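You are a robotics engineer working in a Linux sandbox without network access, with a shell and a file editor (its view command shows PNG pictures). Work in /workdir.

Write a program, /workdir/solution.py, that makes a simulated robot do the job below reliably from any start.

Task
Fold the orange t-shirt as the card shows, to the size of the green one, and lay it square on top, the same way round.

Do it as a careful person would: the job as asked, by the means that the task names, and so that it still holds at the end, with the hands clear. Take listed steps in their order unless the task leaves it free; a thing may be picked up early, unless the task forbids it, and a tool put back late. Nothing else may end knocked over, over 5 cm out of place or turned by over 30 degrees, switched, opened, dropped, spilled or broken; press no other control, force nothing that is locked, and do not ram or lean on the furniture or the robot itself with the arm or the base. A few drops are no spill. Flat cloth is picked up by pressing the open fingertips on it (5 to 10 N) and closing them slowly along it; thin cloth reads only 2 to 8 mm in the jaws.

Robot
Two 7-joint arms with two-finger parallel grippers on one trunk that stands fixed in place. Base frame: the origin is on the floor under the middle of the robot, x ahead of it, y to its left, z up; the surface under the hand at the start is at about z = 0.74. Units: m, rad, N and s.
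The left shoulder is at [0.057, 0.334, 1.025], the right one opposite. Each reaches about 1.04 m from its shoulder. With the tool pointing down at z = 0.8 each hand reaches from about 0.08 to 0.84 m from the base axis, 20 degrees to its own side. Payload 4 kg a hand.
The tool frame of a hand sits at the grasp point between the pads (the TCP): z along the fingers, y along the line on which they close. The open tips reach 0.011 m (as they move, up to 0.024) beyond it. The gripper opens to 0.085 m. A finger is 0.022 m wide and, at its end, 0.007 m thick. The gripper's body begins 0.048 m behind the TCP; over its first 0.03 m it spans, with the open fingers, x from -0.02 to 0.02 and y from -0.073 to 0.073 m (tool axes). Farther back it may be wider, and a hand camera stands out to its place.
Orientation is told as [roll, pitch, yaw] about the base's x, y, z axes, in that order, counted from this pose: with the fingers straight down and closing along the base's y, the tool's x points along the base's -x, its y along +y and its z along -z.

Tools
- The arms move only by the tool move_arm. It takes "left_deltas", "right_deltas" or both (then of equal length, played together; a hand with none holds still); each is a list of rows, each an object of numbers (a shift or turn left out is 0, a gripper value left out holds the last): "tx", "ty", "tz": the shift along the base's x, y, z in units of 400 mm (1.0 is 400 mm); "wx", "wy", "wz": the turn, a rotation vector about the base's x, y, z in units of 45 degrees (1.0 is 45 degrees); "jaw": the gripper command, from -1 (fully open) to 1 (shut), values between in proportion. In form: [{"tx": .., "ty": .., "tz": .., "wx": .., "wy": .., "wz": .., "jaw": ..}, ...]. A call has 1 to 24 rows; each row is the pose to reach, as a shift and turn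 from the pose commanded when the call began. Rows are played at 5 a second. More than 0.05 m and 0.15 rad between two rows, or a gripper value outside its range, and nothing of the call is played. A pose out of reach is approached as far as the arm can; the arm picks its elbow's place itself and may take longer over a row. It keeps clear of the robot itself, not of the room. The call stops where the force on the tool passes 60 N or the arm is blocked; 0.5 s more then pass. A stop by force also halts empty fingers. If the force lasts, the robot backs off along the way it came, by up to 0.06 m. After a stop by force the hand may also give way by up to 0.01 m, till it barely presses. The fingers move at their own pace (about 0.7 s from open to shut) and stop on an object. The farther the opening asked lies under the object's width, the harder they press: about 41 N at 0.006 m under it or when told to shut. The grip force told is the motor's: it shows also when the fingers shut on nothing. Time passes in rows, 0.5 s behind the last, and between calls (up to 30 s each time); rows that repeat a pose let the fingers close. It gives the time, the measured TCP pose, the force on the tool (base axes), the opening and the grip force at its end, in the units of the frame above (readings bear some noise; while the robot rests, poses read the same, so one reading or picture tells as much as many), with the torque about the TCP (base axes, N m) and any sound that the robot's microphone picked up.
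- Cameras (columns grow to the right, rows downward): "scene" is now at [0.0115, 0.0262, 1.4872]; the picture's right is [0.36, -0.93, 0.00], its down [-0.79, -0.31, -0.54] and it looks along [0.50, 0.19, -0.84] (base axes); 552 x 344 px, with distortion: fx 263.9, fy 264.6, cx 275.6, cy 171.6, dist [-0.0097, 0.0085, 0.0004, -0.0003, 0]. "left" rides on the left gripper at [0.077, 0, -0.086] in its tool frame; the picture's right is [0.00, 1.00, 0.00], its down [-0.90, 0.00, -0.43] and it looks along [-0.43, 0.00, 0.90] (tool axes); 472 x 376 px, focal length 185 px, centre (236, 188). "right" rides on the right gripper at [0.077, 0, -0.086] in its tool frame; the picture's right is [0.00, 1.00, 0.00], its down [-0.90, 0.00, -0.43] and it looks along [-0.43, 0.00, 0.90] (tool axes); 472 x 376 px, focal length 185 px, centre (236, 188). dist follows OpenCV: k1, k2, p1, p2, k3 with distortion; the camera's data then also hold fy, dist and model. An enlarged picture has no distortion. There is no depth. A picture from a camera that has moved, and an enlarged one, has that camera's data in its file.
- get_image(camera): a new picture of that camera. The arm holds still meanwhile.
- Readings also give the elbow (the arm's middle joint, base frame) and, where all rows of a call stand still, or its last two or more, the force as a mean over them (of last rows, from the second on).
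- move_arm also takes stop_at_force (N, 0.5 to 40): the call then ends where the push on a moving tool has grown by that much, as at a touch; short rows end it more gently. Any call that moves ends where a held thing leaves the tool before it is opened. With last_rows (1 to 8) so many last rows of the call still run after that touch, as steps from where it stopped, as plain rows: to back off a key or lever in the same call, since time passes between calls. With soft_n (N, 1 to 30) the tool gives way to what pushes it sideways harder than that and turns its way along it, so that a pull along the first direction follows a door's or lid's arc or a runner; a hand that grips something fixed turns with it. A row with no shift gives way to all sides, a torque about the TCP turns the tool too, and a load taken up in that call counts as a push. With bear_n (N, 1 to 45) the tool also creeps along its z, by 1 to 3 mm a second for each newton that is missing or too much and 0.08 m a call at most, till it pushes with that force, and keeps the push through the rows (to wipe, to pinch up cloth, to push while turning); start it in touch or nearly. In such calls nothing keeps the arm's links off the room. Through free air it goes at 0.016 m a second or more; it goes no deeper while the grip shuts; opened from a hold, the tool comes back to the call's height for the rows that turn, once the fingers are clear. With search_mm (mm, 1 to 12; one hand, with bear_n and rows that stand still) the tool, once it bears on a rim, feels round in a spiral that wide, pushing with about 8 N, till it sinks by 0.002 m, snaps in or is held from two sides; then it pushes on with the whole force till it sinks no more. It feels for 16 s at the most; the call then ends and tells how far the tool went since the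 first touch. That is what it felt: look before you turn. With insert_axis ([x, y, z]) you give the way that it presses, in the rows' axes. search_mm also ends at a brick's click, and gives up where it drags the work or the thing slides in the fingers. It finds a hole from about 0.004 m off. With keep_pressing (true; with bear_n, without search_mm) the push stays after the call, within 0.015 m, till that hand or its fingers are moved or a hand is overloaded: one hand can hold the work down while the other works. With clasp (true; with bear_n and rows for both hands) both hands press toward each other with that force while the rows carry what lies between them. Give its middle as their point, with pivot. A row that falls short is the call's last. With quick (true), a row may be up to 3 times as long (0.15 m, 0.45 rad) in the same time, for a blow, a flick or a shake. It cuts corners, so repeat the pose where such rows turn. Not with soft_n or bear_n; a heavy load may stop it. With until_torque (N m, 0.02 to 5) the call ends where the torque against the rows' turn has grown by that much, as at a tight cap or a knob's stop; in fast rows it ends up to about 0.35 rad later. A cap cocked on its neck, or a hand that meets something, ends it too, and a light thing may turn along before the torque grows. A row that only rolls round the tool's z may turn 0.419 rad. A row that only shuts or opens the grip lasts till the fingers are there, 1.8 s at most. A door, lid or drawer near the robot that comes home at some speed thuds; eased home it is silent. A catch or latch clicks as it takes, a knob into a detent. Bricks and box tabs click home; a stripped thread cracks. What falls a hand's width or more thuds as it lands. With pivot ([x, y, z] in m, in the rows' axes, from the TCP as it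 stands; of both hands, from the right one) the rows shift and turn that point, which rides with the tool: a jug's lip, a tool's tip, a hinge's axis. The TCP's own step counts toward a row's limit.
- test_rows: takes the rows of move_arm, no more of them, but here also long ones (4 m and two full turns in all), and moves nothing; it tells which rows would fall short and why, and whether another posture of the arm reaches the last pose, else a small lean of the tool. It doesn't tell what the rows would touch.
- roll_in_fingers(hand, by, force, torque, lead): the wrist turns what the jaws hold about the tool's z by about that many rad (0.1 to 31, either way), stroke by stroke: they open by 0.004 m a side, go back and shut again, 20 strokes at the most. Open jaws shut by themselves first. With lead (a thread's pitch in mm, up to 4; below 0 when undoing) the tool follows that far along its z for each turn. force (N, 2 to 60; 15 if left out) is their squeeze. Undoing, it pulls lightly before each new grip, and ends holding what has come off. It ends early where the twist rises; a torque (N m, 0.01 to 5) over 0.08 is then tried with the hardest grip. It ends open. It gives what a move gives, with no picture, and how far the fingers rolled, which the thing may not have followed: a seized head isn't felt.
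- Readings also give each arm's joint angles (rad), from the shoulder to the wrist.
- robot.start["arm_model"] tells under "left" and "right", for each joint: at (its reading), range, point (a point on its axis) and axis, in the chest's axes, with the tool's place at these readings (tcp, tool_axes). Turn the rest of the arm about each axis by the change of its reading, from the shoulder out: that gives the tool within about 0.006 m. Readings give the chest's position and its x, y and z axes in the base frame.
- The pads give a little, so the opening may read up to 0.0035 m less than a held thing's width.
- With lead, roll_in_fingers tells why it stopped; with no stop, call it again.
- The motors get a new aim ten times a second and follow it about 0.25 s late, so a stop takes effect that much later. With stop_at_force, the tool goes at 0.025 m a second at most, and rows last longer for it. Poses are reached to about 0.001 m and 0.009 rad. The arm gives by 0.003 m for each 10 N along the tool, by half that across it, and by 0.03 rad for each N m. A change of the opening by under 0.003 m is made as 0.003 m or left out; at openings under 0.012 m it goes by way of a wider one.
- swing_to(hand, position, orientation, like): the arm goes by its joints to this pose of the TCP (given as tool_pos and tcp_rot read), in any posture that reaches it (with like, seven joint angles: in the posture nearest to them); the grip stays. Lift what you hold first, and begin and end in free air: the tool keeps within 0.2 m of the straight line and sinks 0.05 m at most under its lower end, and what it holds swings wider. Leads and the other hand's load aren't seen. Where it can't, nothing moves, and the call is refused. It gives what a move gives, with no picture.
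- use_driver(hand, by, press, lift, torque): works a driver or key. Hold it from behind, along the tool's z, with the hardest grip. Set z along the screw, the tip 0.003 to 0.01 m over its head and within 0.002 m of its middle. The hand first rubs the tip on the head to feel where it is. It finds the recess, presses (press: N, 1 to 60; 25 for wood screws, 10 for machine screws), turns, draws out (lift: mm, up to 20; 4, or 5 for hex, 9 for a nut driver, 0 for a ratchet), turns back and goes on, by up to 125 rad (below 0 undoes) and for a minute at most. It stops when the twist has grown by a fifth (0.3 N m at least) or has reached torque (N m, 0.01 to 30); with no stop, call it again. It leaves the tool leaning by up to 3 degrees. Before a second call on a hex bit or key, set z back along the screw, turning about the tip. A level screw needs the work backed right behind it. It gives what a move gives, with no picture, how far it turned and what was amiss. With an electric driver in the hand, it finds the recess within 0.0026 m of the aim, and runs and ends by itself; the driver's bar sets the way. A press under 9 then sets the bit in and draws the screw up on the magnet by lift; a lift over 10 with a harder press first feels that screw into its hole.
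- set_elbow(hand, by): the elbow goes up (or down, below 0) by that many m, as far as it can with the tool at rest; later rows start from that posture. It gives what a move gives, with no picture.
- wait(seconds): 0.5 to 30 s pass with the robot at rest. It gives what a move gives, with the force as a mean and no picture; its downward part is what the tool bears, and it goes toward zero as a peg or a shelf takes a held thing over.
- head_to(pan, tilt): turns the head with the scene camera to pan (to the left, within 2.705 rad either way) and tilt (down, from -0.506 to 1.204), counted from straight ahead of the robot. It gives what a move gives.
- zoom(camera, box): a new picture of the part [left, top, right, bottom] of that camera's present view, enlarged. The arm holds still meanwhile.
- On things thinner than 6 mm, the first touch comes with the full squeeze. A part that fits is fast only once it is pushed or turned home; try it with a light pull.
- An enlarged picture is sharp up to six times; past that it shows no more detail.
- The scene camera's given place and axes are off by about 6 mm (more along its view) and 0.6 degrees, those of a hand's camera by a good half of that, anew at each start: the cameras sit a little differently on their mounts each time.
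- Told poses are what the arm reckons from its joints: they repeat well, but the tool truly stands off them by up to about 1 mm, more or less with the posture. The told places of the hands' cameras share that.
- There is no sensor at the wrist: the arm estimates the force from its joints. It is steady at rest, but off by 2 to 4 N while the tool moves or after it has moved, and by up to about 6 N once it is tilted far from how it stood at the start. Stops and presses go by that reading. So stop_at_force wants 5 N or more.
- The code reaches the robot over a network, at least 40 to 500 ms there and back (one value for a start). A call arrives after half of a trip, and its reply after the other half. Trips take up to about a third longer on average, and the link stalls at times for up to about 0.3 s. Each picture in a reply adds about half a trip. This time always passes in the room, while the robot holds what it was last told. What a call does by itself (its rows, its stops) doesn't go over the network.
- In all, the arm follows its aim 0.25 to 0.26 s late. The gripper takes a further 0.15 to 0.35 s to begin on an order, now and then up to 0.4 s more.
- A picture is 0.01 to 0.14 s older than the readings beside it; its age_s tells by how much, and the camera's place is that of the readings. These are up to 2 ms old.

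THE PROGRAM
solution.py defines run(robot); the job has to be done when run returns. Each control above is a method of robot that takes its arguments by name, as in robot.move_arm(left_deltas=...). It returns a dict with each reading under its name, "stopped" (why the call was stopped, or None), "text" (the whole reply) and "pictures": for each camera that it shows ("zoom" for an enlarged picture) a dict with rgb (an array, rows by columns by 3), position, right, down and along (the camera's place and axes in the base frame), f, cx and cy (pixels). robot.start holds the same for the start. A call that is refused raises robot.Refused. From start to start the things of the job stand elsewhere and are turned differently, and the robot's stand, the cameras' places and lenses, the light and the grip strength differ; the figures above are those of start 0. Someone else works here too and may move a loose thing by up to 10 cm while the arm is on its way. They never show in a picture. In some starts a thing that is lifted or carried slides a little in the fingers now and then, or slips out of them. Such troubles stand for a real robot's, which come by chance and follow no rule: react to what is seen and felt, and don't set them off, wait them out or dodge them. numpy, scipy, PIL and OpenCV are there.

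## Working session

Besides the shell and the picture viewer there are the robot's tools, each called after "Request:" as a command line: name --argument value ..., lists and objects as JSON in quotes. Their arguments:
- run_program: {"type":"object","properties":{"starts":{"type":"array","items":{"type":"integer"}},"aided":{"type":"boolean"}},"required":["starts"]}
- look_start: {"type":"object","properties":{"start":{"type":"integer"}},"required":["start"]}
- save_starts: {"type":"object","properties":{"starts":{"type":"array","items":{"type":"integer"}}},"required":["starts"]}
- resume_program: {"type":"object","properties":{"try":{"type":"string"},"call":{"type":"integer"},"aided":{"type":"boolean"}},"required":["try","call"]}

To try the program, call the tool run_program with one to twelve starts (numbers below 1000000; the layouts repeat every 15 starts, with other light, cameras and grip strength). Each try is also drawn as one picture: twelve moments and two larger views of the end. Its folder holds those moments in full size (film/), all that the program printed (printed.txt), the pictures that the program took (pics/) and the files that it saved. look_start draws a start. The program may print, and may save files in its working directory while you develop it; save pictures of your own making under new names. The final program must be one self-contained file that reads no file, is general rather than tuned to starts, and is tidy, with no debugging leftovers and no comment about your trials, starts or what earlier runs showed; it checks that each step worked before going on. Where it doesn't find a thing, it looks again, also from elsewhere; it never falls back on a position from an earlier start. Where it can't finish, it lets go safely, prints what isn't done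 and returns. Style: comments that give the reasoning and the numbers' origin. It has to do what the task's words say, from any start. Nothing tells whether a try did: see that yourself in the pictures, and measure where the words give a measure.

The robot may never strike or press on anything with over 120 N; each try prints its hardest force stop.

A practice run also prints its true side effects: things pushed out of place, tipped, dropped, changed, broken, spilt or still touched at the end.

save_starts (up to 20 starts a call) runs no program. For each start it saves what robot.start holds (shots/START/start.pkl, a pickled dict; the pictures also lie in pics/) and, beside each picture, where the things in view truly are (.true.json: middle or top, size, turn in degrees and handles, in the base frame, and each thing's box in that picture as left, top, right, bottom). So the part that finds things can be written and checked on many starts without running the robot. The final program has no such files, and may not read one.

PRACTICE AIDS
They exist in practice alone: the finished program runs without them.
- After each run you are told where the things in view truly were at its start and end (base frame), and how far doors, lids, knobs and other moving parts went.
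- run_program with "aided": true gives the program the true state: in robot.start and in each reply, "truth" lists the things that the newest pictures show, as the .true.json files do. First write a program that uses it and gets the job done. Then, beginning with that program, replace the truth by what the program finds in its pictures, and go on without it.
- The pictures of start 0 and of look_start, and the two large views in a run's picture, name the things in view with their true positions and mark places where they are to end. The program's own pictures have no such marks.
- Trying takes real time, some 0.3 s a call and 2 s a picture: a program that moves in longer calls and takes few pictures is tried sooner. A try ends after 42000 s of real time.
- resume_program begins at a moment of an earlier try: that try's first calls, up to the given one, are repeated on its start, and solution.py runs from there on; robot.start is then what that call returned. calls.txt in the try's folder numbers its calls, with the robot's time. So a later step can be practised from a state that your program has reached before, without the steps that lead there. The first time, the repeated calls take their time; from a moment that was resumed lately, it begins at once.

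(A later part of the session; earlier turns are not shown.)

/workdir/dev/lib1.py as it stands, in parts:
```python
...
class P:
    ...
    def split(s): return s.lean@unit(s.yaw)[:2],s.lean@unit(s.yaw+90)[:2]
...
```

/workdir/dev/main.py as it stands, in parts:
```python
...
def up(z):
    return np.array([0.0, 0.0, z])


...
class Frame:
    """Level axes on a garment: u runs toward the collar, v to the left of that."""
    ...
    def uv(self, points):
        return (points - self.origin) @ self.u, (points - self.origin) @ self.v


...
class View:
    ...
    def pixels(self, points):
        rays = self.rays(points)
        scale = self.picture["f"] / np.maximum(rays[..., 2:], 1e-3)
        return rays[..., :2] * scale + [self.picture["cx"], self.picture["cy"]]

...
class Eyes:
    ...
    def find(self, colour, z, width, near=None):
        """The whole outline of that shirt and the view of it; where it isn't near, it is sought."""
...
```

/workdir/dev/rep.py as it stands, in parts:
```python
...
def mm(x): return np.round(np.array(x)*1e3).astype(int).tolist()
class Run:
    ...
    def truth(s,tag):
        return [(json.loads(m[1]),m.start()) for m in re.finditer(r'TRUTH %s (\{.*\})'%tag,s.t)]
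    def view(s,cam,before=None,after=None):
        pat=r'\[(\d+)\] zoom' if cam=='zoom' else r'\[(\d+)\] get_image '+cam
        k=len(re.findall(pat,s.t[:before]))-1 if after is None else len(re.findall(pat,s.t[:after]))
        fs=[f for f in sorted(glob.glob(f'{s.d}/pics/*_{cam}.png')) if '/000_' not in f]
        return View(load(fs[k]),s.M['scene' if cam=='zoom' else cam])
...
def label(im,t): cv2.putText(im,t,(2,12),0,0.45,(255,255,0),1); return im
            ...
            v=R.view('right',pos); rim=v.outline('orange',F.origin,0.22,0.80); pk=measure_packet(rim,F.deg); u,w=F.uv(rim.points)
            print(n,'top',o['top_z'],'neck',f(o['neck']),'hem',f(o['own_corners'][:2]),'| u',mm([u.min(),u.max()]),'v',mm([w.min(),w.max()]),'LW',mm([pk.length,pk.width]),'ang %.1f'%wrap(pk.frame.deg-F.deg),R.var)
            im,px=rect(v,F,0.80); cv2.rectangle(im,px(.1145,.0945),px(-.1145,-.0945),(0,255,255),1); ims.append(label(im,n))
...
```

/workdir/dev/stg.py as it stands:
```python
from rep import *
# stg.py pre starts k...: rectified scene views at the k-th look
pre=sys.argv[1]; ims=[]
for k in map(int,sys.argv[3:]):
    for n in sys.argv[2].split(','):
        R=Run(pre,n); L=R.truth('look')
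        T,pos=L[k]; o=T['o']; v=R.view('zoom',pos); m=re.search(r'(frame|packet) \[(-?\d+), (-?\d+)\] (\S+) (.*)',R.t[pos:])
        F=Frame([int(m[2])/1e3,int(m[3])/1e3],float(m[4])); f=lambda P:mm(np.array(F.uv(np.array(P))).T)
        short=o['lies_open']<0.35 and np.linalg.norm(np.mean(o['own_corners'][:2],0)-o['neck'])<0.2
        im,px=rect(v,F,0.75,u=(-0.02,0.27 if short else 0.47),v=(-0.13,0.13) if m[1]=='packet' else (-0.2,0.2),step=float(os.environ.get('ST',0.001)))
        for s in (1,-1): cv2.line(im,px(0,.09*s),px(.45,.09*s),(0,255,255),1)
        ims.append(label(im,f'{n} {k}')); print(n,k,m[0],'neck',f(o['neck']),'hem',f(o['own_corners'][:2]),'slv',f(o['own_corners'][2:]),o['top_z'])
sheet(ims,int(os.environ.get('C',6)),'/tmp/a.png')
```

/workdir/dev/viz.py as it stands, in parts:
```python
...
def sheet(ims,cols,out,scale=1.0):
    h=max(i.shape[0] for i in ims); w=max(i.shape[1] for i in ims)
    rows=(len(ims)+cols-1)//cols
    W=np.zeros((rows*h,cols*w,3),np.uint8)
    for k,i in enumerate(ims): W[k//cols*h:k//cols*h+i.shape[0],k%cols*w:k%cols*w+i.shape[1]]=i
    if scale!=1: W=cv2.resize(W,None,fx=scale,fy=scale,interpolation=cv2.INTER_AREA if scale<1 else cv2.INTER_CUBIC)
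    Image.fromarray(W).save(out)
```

View /tmp/slv.png

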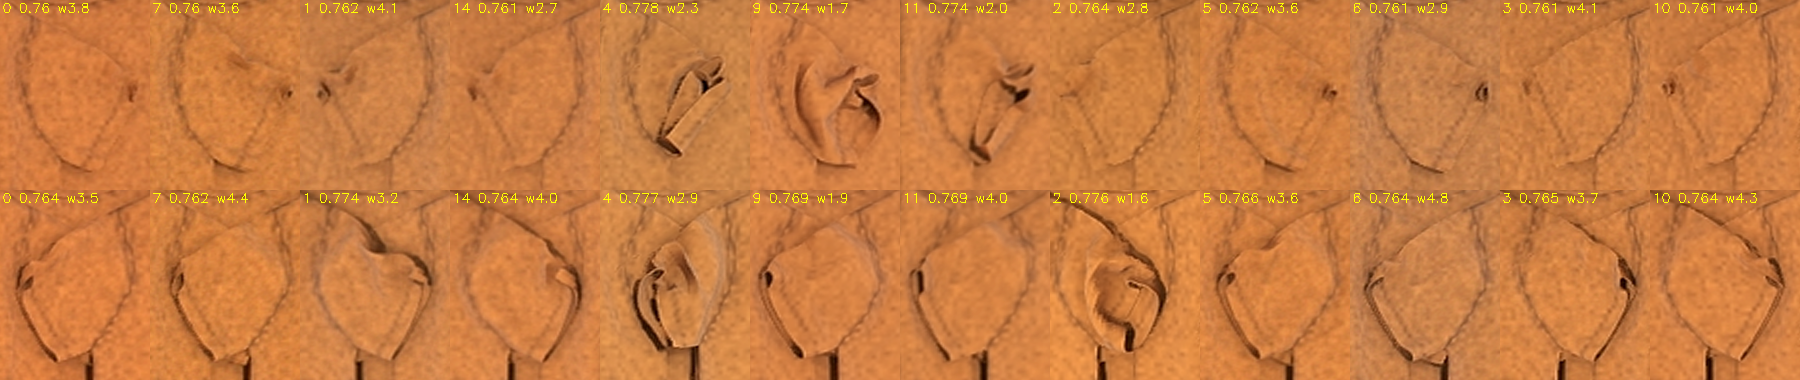

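View /tmp/a.png

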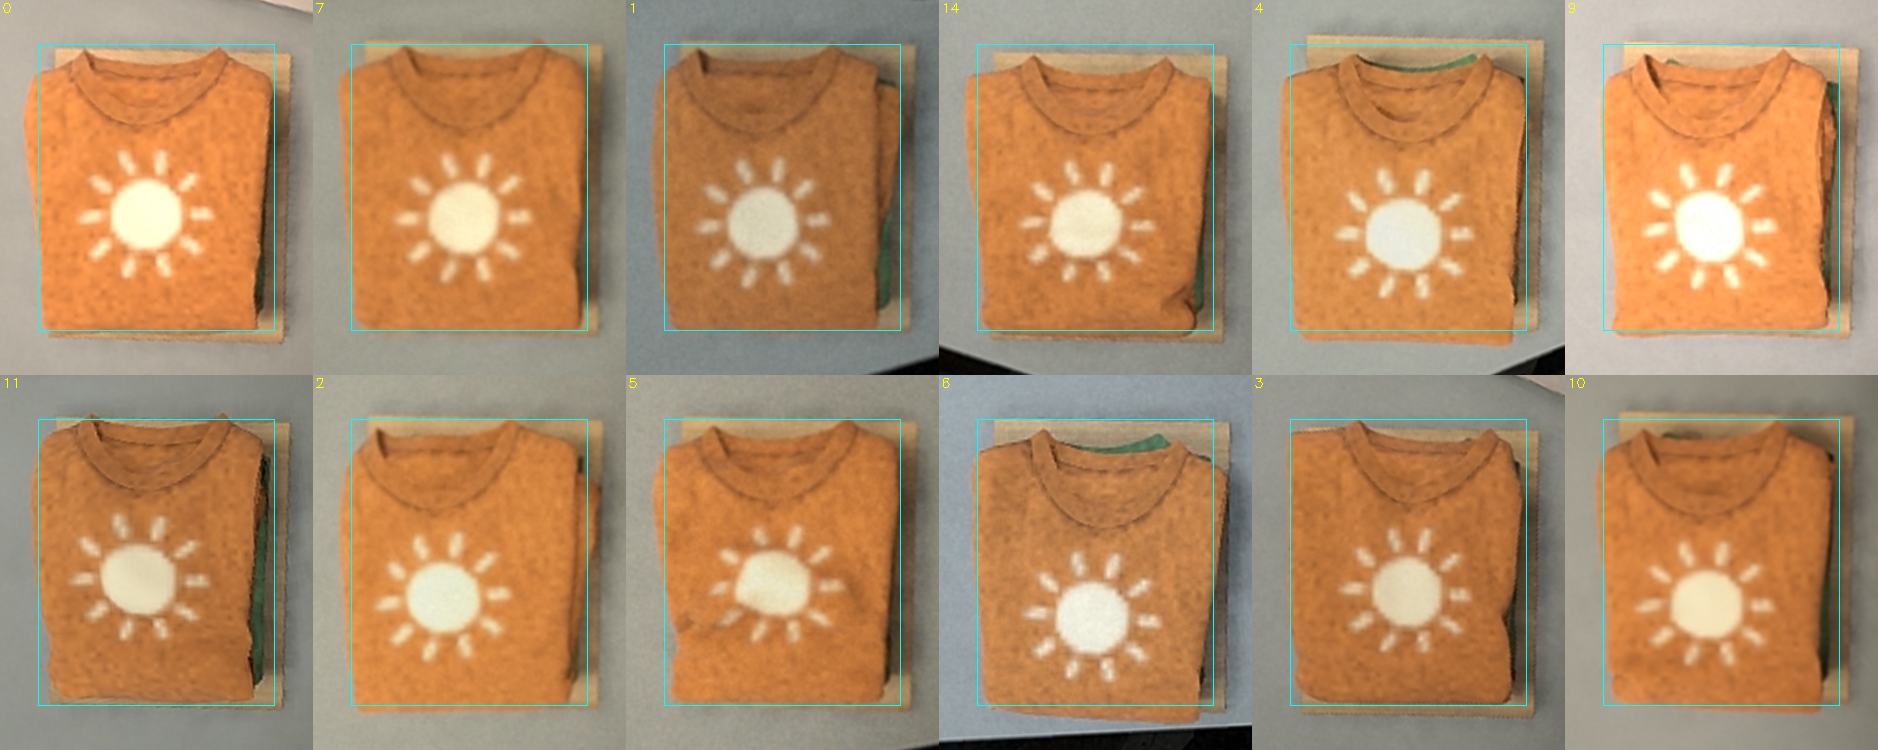

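```bash
cd /workdir/dev; cat > hng.py <<'E'
from rep import *
pre=sys.argv[1]; ims=[]
for n in sys.argv[2].split(','):
    R=Run(pre,n); pos=R.t.find('DONE hang'); v=R.view('zoom',after=pos)
    m=re.findall(r'l (\[.*?\]) .*? r (\[.*?\])',R.t[:pos])[-1]; l,r=[np.array(eval(x))/1e3 for x in m]; c=(l+r)/2; a=(l-r)/np.linalg.norm(l-r)
    st=0.001; V,Z=np.meshgrid(np.arange(.15,-.15,-st),np.arange(.04,-.27,-st)); P=c+V[...,None]*a+Z[...,None]*up(1)
    im=cv2.remap(v.picture['rgb'],(v.pixels(P)-0.5).astype(np.float32),None,cv2.INTER_CUBIC); im=np.uint8(255*(im/255)**0.6)
    for x in (64,150,236): im[::3,x]=(0,255,255)
    T=R.truth('laid')[0][0]; F=Frame(T['g']['centre'],T['g']['yaw']+90); f=lambda P:mm(np.array(F.uv(np.array(P))).T)
    print(n,[(mm(F.uv(np.array(T['o']['neck']))),mm(F.uv(np.mean(T['o']['own_corners'][:2],0)))) for T,_ in R.truth('laid')])
    ims.append(label(im,n))
sheet(ims,6,'/tmp/a.png')
E
python hng.py 010 0,7,4,9,11,5,6,1,14,2,3,10
```

```text
0 [([95, 3], [77, -3]), ([99, 9], [76, 3]), ([100, 5], [84, -1])]
7 [([97, 4], [84, 1]), ([101, -3], [90, -4]), ([105, -3], [94, 2])]
4 [([96, -8], [86, -7])]
9 [([90, -5], [87, -11]), ([93, 2], [89, -6]), ([94, 5], [93, -3])]
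11 [([106, -11], [84, -7]), ([109, 8], [88, 6]), ([110, 3], [90, 7])]
5 [([101, 3], [81, -5])]
6 [([99, 4], [89, 8]), ([101, -2], [91, 5])]
1 [([103, 13], [86, 0]), ([108, 12], [92, -3])]
14 [([95, 6], [80, 9]), ([95, -2], [84, 5])]
2 [([97, 35], [83, 8]), ([105, 20], [81, -13])]
3 [([99, -10], [85, 7])]
10 [([94, 23], [89, 8]), ([100, 9], [89, -5])]
```

View /tmp/a.png

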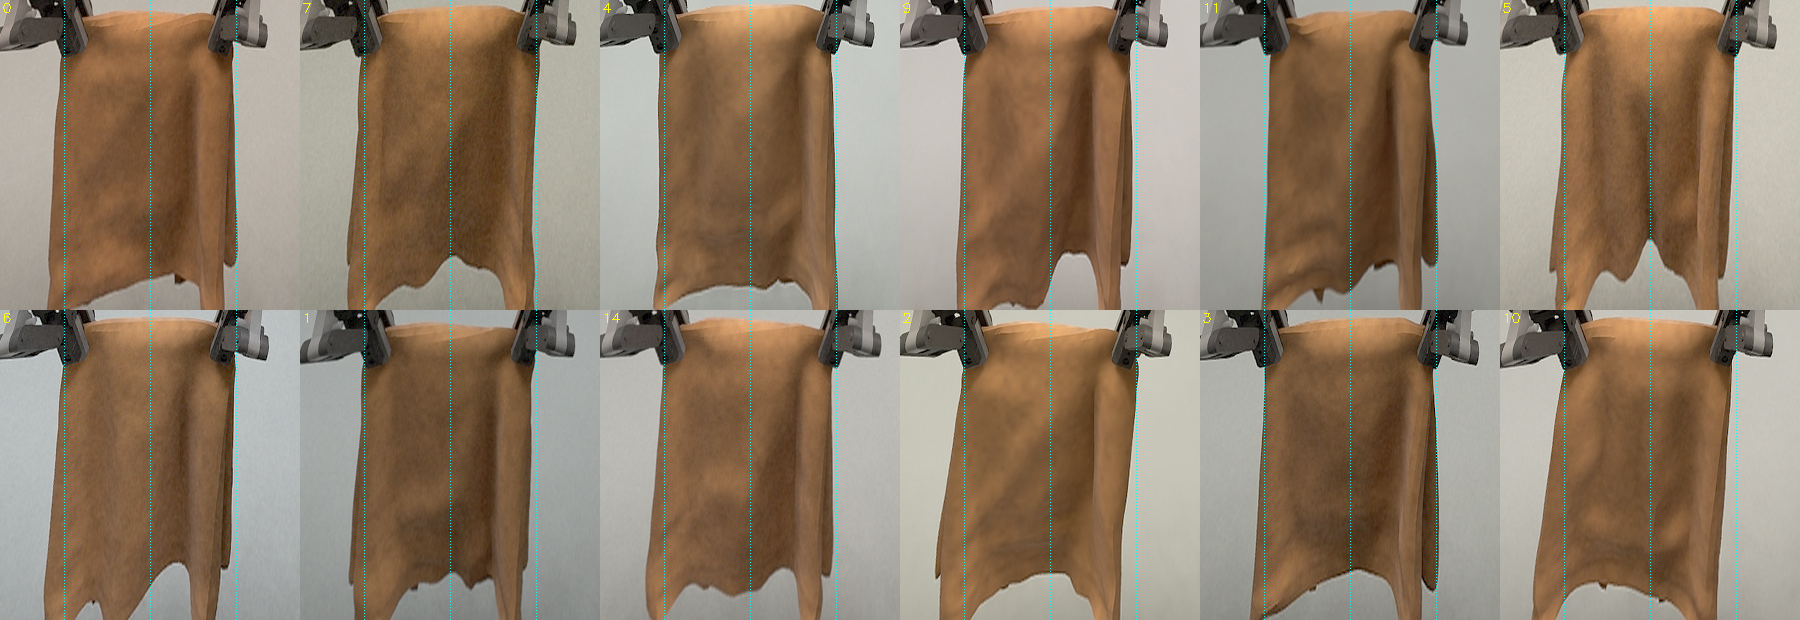

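```bash
cd /workdir/dev; S=0,7,4,9,11,5,6,1,14,2,3,10; python stg.py 010 $S -1 | cut -c1-110; for s in ${S//,/ }; do echo -n "$s "; grep -E "mo 7 " ../runs/010_start$s/log.txt | tail -2 | sed 's/ e[0-9.]* q7 [-0-9.]*//g; s/^\[[0-9]*\] [0-9.]* [0-9]*s mo 7//' | tr -d '\n'; echo; done
```

```text
0 -1 packet [484, 82] 179.9 [225, 175, 1] neck [208, 0] hem [[218, -17], [216, 22]] slv [[120, -54], [121, 54]
7 -1 packet [485, 85] 179.1 [226, 179, 2] neck [207, 0] hem [[217, -18], [217, 32]] slv [[113, -43], [124, 50]
4 -1 packet [482, 80] 178.4 [225, 177, 3] neck [206, 5] hem [[218, -12], [217, 30]] slv [[117, -16], [115, 25]
9 -1 packet [478, 88] 181.9 [221, 173, 3] neck [204, 0] hem [[216, -17], [217, 17]] slv [[108, -30], [121, 61]
11 -1 packet [483, 82] 178.9 [223, 167, 3] neck [207, 1] hem [[218, -15], [215, 22]] slv [[105, -22], [124, 61
5 -1 packet [480, 85] 179.3 [221, 177, 4] neck [203, -1] hem [[216, -17], [214, 36]] slv [[114, -51], [122, 50
6 -1 packet [480, 97] 180.2 [223, 177, 1] neck [206, 1] hem [[221, -28], [219, 22]] slv [[114, -42], [117, 57]
1 -1 packet [484, 85] 182.1 [222, 175, 4] neck [205, -2] hem [[222, -24], [218, 19]] slv [[121, -49], [119, 38
14 -1 packet [486, 78] 180.9 [223, 174, 2] neck [207, -1] hem [[218, -25], [214, 15]] slv [[121, -46], [117, 3
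2 -1 packet [516, 91] 181.1 [224, 178, 3] neck [205, -7] hem [[218, -23], [212, 16]] slv [[106, -16], [112, 46
3 -1 packet [483, 80] 180.8 [223, 177, 3] neck [206, 4] hem [[219, -19], [214, 19]] slv [[123, -53], [123, 49]
10 -1 packet [481, 83] 181.9 [223, 176, 3] neck [204, -5] hem [[217, -21], [217, 16]] slv [[120, -54], [122, 5
0  l [683, 139, 746] w4.6 F8 r [681, 16, 746] w3.8 F7 l [443, 148, 748] w7.3 F7 r [443, 16, 748] w8.0 F6
7  l [683, 139, 747] w6.0 F6 r [679, 15, 747] w4.0 F6 l [445, 159, 749] w8.4 F7 r [443, 14, 748] w8.8 F7
4  l [682, 139, 746] w3.5 F8 r [680, 16, 747] w3.2 F6 l [444, 153, 746] w6.7 F6 r [439, 9, 746] w7.2 F7
9  l [682, 138, 747] w4.1 F7 r [680, 15, 747] w4.1 F6 l [434, 151, 747] w7.9 F8 r [440, 22, 748] w8.4 F7
11  l [682, 138, 746] w4.0 F6 r [680, 16, 747] w5.6 F7 l [443, 148, 747] w7.2 F5 r [440, 18, 748] w8.4 F7
5  l [682, 139, 747] w4.3 F6 r [679, 15, 747] w4.3 F6 l [440, 157, 747] w5.9 F6 r [439, 13, 746] w7.9 F6
6  l [680, 153, 747] w4.4 F7 r [679, 29, 747] w5.9 F6 l [440, 164, 748] w7.9 F8 r [438, 33, 748] w8.4 F7
1  l [682, 145, 747] w3.2 F7 r [684, 22, 746] w6.0 F5 l [440, 149, 749] w7.1 F7 r [446, 18, 749] w7.1 F7
14  l [679, 145, 746] w4.7 F6 r [682, 20, 747] w4.5 F7 l [444, 149, 748] w7.3 F7 r [446, 5, 747] w7.5 F6
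2  l [715, 155, 747] w5.6 F7 r [716, 30, 746] w4.0 F7 l [474, 157, 749] w8.4 F7 r [477, 25, 749] w6.8 F8
3  l [679, 146, 746] w4.4 F6 r [681, 22, 748] w4.1 F7 l [441, 151, 747] w7.1 F6 r [442, 7, 747] w8.2 F7
10  l [682, 145, 747] w4.3 F6 r [683, 22, 746] w3.1 F7 l [437, 148, 748] w8.7 F9 r [444, 18, 748] w7.1 F5
```

View /tmp/a.png

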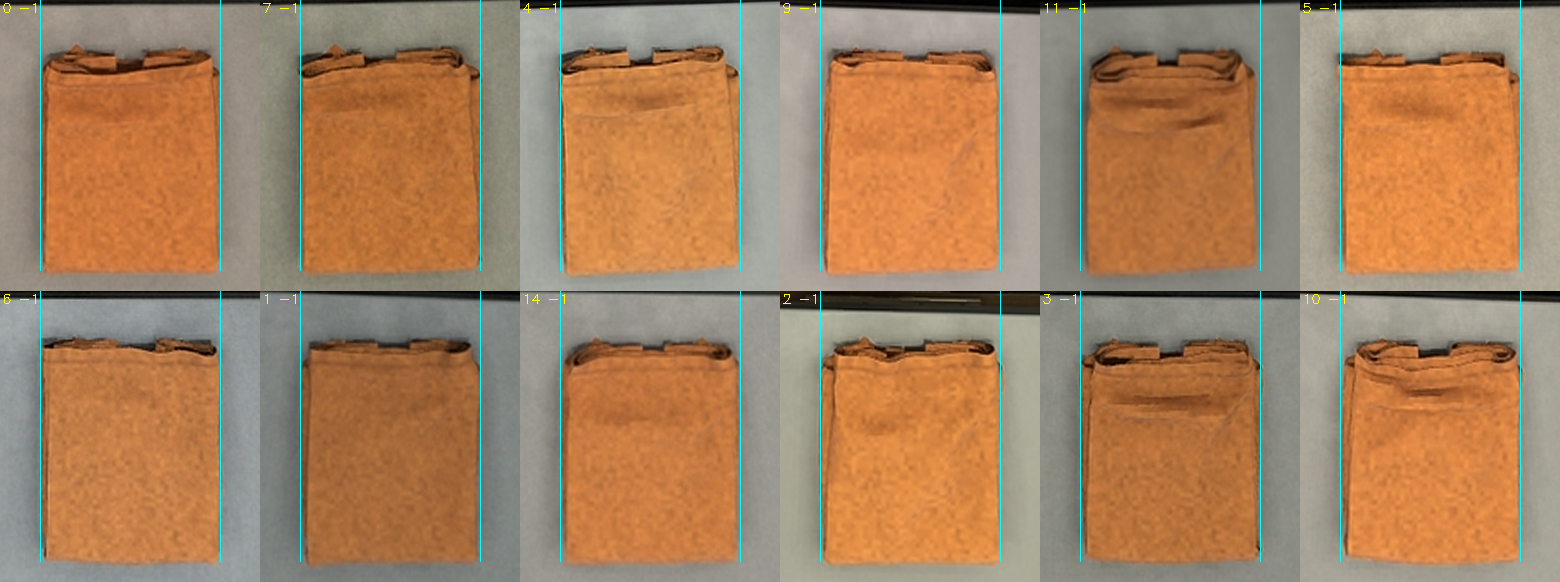

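```bash
cd /workdir; ls; wc -l dev/main.py; sed -n 1,420p dev/main.py
```

```text
dev
pics
runs
shots
solution.py
start0
996 dev/main.py
"""Fold the orange t-shirt as the card shows and lay it square on the green one.

The card's steps: 1 face down (as the shirt lies), 2 sides and sleeves in, 3 hem up to the
collar, 4 turn over, on the pile. Every fold is made with both hands, so that its line comes out
straight. Between folds the shirt is slid over the table to where both hands reach the next edge.
Each step starts from a new picture and is checked by the grip and by the next picture.

Lengths are in m and angles in degrees, in the base frame, unless a name says otherwise.
"""
import re
from dataclasses import dataclass, replace

import cv2
import numpy as np
from scipy.optimize import least_squares
from scipy.spatial import cKDTree
from scipy.spatial.transform import Rotation

# ---- The robot, from its description.
HANDS = {"left": 1, "right": -1}    # each hand's side, as the sign of y
TABLE = 0.74
FULL_OPENING = 0.085
TIP = 0.024                         # closed fingertips beyond the TCP
WRIST = 0.3335                      # wrist centre behind the fingertips (arm model)
SHOULDER = np.array([0.06, 0.333, 1.025])
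NEAREST, FARTHEST = 0.262, 0.705    # shoulder to wrist, 1.5 cm inside what the elbow allows
FINGERS_DOWN = Rotation.from_matrix(np.diag([-1.0, 1.0, -1.0]))
ELBOW_UP = [-0.2, 0.6, -0.7, 1.6, 0.4, 1.2]     # joints 1 to 6, all far from their ends
HEAD_TILT = 1.05                    # rad; puts the middle of the table mid-picture

# ---- The card's limits.
EDGE_LIMIT = 0.017
STICK_OUT_LIMIT = 0.010

# ---- Pinching. The jaws close across an edge, the outer finger just off it.
PINCH_FORCE = 7                     # the middle of the 5 to 10 N that flat cloth wants
PINCH_OPENING = 0.03
OFF_EDGE = 0.004
IN_SLEEVE = 0.008
SLEEVE_OPENING = 0.03
SLEEVE_UP = 0.002
DRAG_FORCE = 5
HELD = 0.001                        # cloth reads 2 mm or more in the jaws, nothing reads 0
APART = 20                          # lean that keeps the two hand cameras off each other
TRIES = 4
STILL = 0.7

# ---- Folding.
SIDE_BEND = 0.009
TAPER = 0.026
SIDE_LEAN = 30
HEM_GRIP = 0.72                     # share of the half width
HEM_BEND = 0.030
HEM_ARC = 0.15
HEM_DROP = 0.02
HEM_LEAN = 15
FOLD_OPENING = 0.04
FOLD_INSIDE = 0.005
FOLD_LEAN = 10
FOLD_GRIP = 0.755
LAY_BEYOND = 0.04
LAY_INSIDE = 0.038
LAY_HEIGHT = 0.027
LAY_LEAN = 0
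LAY_BOW = 0.3
LAY_WIPE = 0.035
LAY_RISE = 0.004
SKEW = 1.5


class Trouble(Exception):
    """A step went wrong; it may be tried again."""


# ------------------------------------------------------------------ geometry

def up(z):
    return np.array([0.0, 0.0, z])


def unit(deg):
    return np.array([np.cos(np.radians(deg)), np.sin(np.radians(deg)), 0.0])


def heading(vector):
    return np.degrees(np.arctan2(vector[1], vector[0]))


def wrap(deg, period=360):
    return (deg + period / 2) % period - period / 2


def eased(rows):
    """Progress from 0 (left out) to 1 that starts and ends at half pace, so cloth doesn't swing."""
    t = np.arange(1, rows + 1) / rows
    return (t + t * t * (3 - 2 * t)) / 2


class Frame:
    """Level axes on a garment: u runs toward the collar, v to the left of that."""

    def __init__(self, origin, deg):
        self.origin = np.array([origin[0], origin[1], 0.0])
        self.deg = deg
        self.u, self.v = unit(deg), unit(deg + 90)

    def at(self, u, v, z=0.0):
        return self.origin + u * self.u + v * self.v + up(z)

    def uv(self, points):
        return (points - self.origin) @ self.u, (points - self.origin) @ self.v


# -------------------------------------------------------------------- seeing

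# Weights on R, G, B and the least score, as a share of R + G + B. Orange cloth scores about 0.29
# and the wooden board 0.15; green cloth scores 0.10, and grey, blue, wood and orange 0 or less.
COLOURS = {"orange": (np.array([1.0, 0.0, -1.0]), 0.2), "green": (np.array([-0.5, 1.0, -0.5]), 0.06)}

# How far each camera may sit off its told place, per axis: turn (rad), then shift. These are the
# stated 0.6 degrees and 6 mm for the scene camera and a good half of that for the others.
MOUNT_ERROR = {"scene": [0.006] * 3 + [0.0035, 0.0035, 0.006],
               "left": [0.0035] * 3 + [0.002, 0.002, 0.0035],
               "right": [0.0035] * 3 + [0.002, 0.002, 0.0035]}

# Heights at which outlines are taken: half the thickness of what lies there.
FLAT, STRIP, PACKET = TABLE + 0.003, TABLE + 0.007, TABLE + 0.012


class Outline:
    """The rim of a patch of cloth, as points about 1 mm apart."""

    def __init__(self, points, clear, whole):
        self.points = points
        self.clear = clear      # points that don't border on a finger or on the picture's edge
        self.whole = whole      # none of it is cut off by the picture's edge
        along = np.roll(points, -6, 0) - np.roll(points, 6, 0)
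        self.along = along / (np.linalg.norm(along, axis=1, keepdims=True) + 1e-9)
        moments = cv2.moments(points[:, :2].astype(np.float32))
        self.middle = np.array([moments["m10"], moments["m01"], 0.0]) / moments["m00"] + up(points[0, 2])

    def share_on(self, other, within):
        """The share of this outline's clear points that lie on the other outline."""
        gaps = cKDTree(other.points[:, :2]).query(self.points[self.clear, :2])[0]
        return np.mean(gaps < within) if len(gaps) else 0.0


class View:
    """A picture with its camera's pose, corrected for the way the camera sits on its mount.

    Lens distortion is left out: only the wide scene picture has any (under a pixel or two), and
    measures are taken from enlarged and hand pictures.
    """

    def __init__(self, picture, mount):
        self.picture = picture
        told = np.array([picture["right"], picture["down"], picture["along"]])
        self.axes = Rotation.from_rotvec(mount[:3]).as_matrix() @ told
        self.place = picture["position"] + mount[3:] @ told

    def rays(self, points):
        return (points - self.place) @ self.axes.T

    def hit(self, rays, z):
        ways = rays @ self.axes
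        return self.place + ways * (z - self.place[2]) / ways[..., 2:]

    def pixels(self, points):
        rays = self.rays(points)
        scale = self.picture["f"] / np.maximum(rays[..., 2:], 1e-3)
        return rays[..., :2] * scale + [self.picture["cx"], self.picture["cy"]]

    def from_above(self, middle, half, z, step=0.001):
        """The picture redrawn on a square of the level z (0 outside it), and each pixel's place."""
        offsets = np.arange(-half, half, step)
        x, y = np.meshgrid(middle[0] + offsets, middle[1] + offsets)
        grid = np.stack([x, y, np.full_like(x, z)], -1)
        where = (self.pixels(grid) - 0.5).astype(np.float32)
        return cv2.remap(self.picture["rgb"].astype(np.float32) + 1, where, None, cv2.INTER_LINEAR), grid

    def outline(self, colour, middle, half, z):
        """The largest patch of that colour round the middle, or None."""
        rgb, grid = self.from_above(middle, half, z)
        outside = cv2.erode(rgb[..., 0], np.ones((9, 9)), borderValue=0) == 0
        rgb = cv2.GaussianBlur(rgb, (0, 0), 1) + 1
        light = rgb.mean(-1)
        grey = (np.ptp(rgb, axis=-1) < 0.3 * light) & (light > 45)
        if grey.any():      # the table is grey, so its colour is the camera's cast
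            rgb /= np.median(rgb[grey] / light[grey, None], axis=0)
        weights, least = COLOURS[colour]
        score = rgb @ weights / (rgb.sum(-1) + 60)      # the 60 quiets the grain of dark pixels
        if np.sum(score > least) < 3000:
            return None
        # Three quarters of the cloth's own score shuts out the board at any exposure. The true
        # edge is where blur has halved the score, so the patch then grows out to that.
        full = np.median(score[score > least])
        core = cv2.morphologyEx((score > 0.75 * full).astype(np.uint8), cv2.MORPH_OPEN, np.ones((5, 5)))
        mask = cv2.dilate(core, np.ones((7, 7))) & (score > 0.45 * full)
        rims = cv2.findContours(mask, cv2.RETR_EXTERNAL, cv2.CHAIN_APPROX_NONE)[0]
        rim = max(rims, key=cv2.contourArea, default=None)
        if rim is None or cv2.contourArea(rim) < 3000:      # 30 cm2, more than a drawing on the card
            return None
        col, row = rim[:, 0].T
        dark = cv2.erode(light, np.ones((11, 11))) < 0.3 * np.median(light[mask > 0])
        return Outline(grid[row, col], ~(dark | outside)[row, col], not outside[row, col].any())


def calibrate(shots, middle):
    """Find how the cameras sit on their mounts, from their pictures of the flat shirt.

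    shots holds (camera, picture), the scene camera's first. Each hand camera comes twice, turned
    half round in between: its error then shows with both signs, which makes the fit absolute.
    Gives the corrections and the least share of any one outline that they bring into line.
    """
    cameras = list(MOUNT_ERROR)
    spread = np.array(list(MOUNT_ERROR.values()))
    seen, normals = [], []
    for camera, picture in shots:
        view = View(picture, np.zeros(6))
        rim = view.outline("orange", middle, 0.36, FLAT)
        if rim is None or rim.clear.sum() < 300:
            return None, 0.0
        every = 1 if camera == "scene" else 8
        seen.append((cameras.index(camera), picture, view.rays(rim.points[rim.clear][::every])))
        normals.append(np.cross(rim.along[rim.clear][::every], up(1)))
    owner = np.concatenate([np.full(len(n), i) for i, n in enumerate(normals[1:])])
    scene_normals, hand_normals = normals[0], np.concatenate(normals[1:])

    def placed(errors):
        mounts = errors.reshape(3, 6) * spread
        points = [View(picture, mounts[i]).hit(rays, FLAT) for i, picture, rays in seen]
        return points[0], np.concatenate(points[1:])

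    def misfit(errors, nearest, used):
        scene, hands = placed(errors)
        across = np.sum((hands - scene[nearest]) * hand_normals, axis=1)
        return np.r_[across[used] / 0.003, errors]      # 0.003: about the blur of an edge

    errors = np.zeros(18)
    for gate in (0.04, 0.03, 0.015, 0.008, 0.005, 0.004):   # from the worst error down to the blur
        scene, hands = placed(errors)
        # With the normals in the search, a point is matched to an edge that faces its way.
        nearest = cKDTree(np.c_[scene, 0.02 * scene_normals]).query(np.c_[hands, 0.02 * hand_normals])[1]
        used = np.linalg.norm(scene[nearest] - hands, axis=1) < gate
        errors = least_squares(misfit, errors, args=(nearest, used)).x
    agreement = min(used[owner == i].mean() for i in np.unique(owner))
    return dict(zip(cameras, errors.reshape(3, 6) * spread)), agreement


def top_height(first, second, middle):
    """The level at which two views of a pile's top, with its print, fall together."""
    def likeness(z):
        tops = [view.from_above(middle, 0.07, z, 0.002)[0][..., 2] for view in (first, second)]
        return np.corrcoef([cv2.GaussianBlur(top, (0, 0), 1.5).ravel() for top in tops])[0, 1]

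    return max(np.arange(TABLE, TABLE + 0.12, 0.001), key=likeness)


def table_edge(view, y):
    """The x of the table's near edge: the biggest step from the dark floor up to its top."""
    rgb, grid = view.from_above([0.27, y], 0.15, TABLE)
    light = np.median(np.log(rgb[100:200].mean(-1) + 10), axis=0)
    return grid[0, 5 + np.argmax(light[10:] - light[:-10]), 0]


def edge(values, where, sign):
    """Where the outermost edge of those outline points lies, on the side of sign."""
    if not where.any():
        raise Trouble("the cloth hasn't the shape of a shirt")
    outward = sign * values[where]
    return sign * np.median(outward[outward > outward.max() - 0.012])


def square_to(rim, about):
    """The heading, within 45 degrees of about, that most of the outline runs along or across."""
    angles = np.degrees(np.arctan2(rim.along[:, 1], rim.along[:, 0]))
    rough = max(about + np.arange(-45, 45), key=lambda deg: np.sum(np.abs(wrap(angles - deg, 90)) < 4))

    def sharpness(deg):
        bins = np.arange(-0.4, 0.4, 0.0005)
        counts = np.float32([np.histogram(c, bins)[0] for c in Frame(rim.middle, deg).uv(rim.points)])
        return np.sum(cv2.GaussianBlur(counts, (19, 1), 3) ** 2)

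    return max(rough + np.arange(-5, 5, 0.1), key=sharpness)


def collar_heading(rim):
    """Which way an open shirt's collar lies: opposite the one extreme that is a long straight edge."""
    def hem_length(deg):
        u = Frame(rim.middle, deg).uv(rim.points)[0]
        return np.sum(u < u.min() + 0.008)

    return max(square_to(rim, 0) + np.arange(0, 360, 90), key=hem_length)


def shirt_frame(rim, about, half_width=None):
    """The frame of an open or half open shirt, from the middle of its hem, and its length."""
    rough = Frame(rim.middle, square_to(rim, about))
    u, v = rough.uv(rim.points)
    hem = edge(u, np.abs(v) < 0.07, -1)
    # The two points of the collar are the ends of the shirt, some 0.1 m apart; folds leave them be.
    first = np.argmax(u)
    second = np.argmax(np.where(np.abs(v - v[first]) > 0.07, u, -1))
    neck = np.mean([v[(u > u[i] - 0.003) & (np.abs(v - v[i]) < 0.015)].mean() for i in (first, second)])
    length = (u[first] + u[second]) / 2 - hem
    # At the hem, a side that is still open tells the middle better than the heading does.
    sides = {sign: edge(v, np.abs(u - hem - 0.04) < 0.02, sign) for sign in (1, -1)}
    half_width = half_width or (sides[1] - sides[-1]) / 2
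    middles = [side - sign * half_width for sign, side in sides.items()]
    middle = np.mean([m for m in middles if abs(m - neck) < 0.012] or [neck])
    origin = rough.at(hem, middle)
    return Frame(origin, heading(rough.at(hem + length, neck) - origin)), length


@dataclass
class Packet:
    """A folded garment. Its frame starts at the middle of the end opposite the collar."""
    frame: Frame
    length: float
    width: float
    stick_out: float


def measure_packet(rim, about):
    rough = Frame(rim.middle, square_to(rim, about))
    u, v = rough.uv(rim.points)
    start = edge(u, np.abs(v) < 0.06, -1)
    length = u.max() - start
    # Stations keep off the rounded corners and the sloping shoulders.
    stations = start + np.linspace(0.025, length - 0.045, 9)
    left, right = np.array([[edge(v, np.abs(u - at) < 0.01, sign) for at in stations] for sign in (1, -1)])
    slope, offset = np.polyfit(stations - start, (left + right) / 2, 1)
    frame = Frame(rough.at(start, offset), rough.deg + np.degrees(slope))
    width = np.median(left - right)
    u, v = frame.uv(rim.points)
    return Packet(frame, length, width, max(np.abs(v).max() - width / 2, -u.min()))


def folded_collar_heading(rim):
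    """Which way a folded shirt's collar lies: the neck makes that the one side that isn't straight."""
    def unevenness(deg):
        u, v = Frame(rim.middle, deg).uv(rim.points)
        return np.ptp(u[(np.abs(v) < 0.6 * v.max()) & (u > 0)])

    return wrap(max(square_to(rim, 0) + np.arange(0, 360, 90), key=unevenness))


class Eyes:
    def __init__(self, robot):
        self.robot = robot
        self.mounts = {camera: np.zeros(6) for camera in MOUNT_ERROR}
        self.pan = None
        self.wide = None

    def view(self, camera):
        return View(self.robot.get_image(camera=camera)["pictures"][camera], self.mounts[camera])

    def look_round(self, pan):
        if pan != self.pan:
            self.robot.head_to(pan=pan, tilt=HEAD_TILT)
            self.pan = pan
        self.wide = self.view("scene")

    def zoom(self, middle, width):
        """An enlarged scene picture of that width round the middle."""
        size = np.array(self.wide.picture["rgb"].shape[1::-1])
        share = min(1.0, self.wide.picture["f"] * width / self.wide.rays(middle)[2] / size[0])
        half = size * share / 2
        centre = np.clip(self.wide.pixels(middle), half, size - half)
        box = [int(c) for c in (*(centre - half), *(centre + half))]
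        return View(self.robot.zoom(camera="scene", box=box)["pictures"]["zoom"], self.mounts["scene"])

    def search(self, colour, z):
        """Yield rough places of that shirt: seen straight ahead, then with the head turned."""
        for pan in (0.0, 0.5, -0.5):
            self.look_round(pan)
            rim = self.wide.outline(colour, [0.55, 0.0], 0.7, z)
            if rim is not None:
                yield rim.middle

    def find(self, colour, z, width, near=None):
        """The whole outline of that shirt and the view of it; where it isn't near, it is sought."""
        for places in ([] if near is None else [near], self.search(colour, z)):
            for place in places:
                place = np.array([place[0], place[1], z])
                view = self.zoom(place, width)
                rim = view.outline(colour, place, 0.4 * width, z)
                if rim is not None and rim.whole:
                    return rim, view
        raise Trouble(f"the {colour} shirt isn't to be seen whole")


# -------------------------------------------------------------------- moving

@dataclass
class Pose:
    """A hand, by its closed fingertips, yaw, the way its top leans (degrees) and its opening.

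    Yaw isn't wrapped, as it stands for the wrist's turn. At +90 on the left and -90 on the right
    the wrists are mid-range and the jaws close along x. An opening of None keeps the grip.
    """
    tip: np.ndarray
    yaw: float
    lean: np.ndarray
    opening: float = None

    def tilts(self):
        return self.lean @ unit(self.yaw), self.lean @ unit(self.yaw + 90)

    def rotation(self):
        forward, sideways = self.tilts()
        return Rotation.from_euler("ZXY", [self.yaw, -sideways, forward], degrees=True) * FINGERS_DOWN

    def tcp(self):
        return self.tip - self.rotation().apply(up(TIP))

    def moved(self, shift, **changes):
        return replace(self, tip=self.tip + shift, **changes)

    def toward(self, other, t):
```

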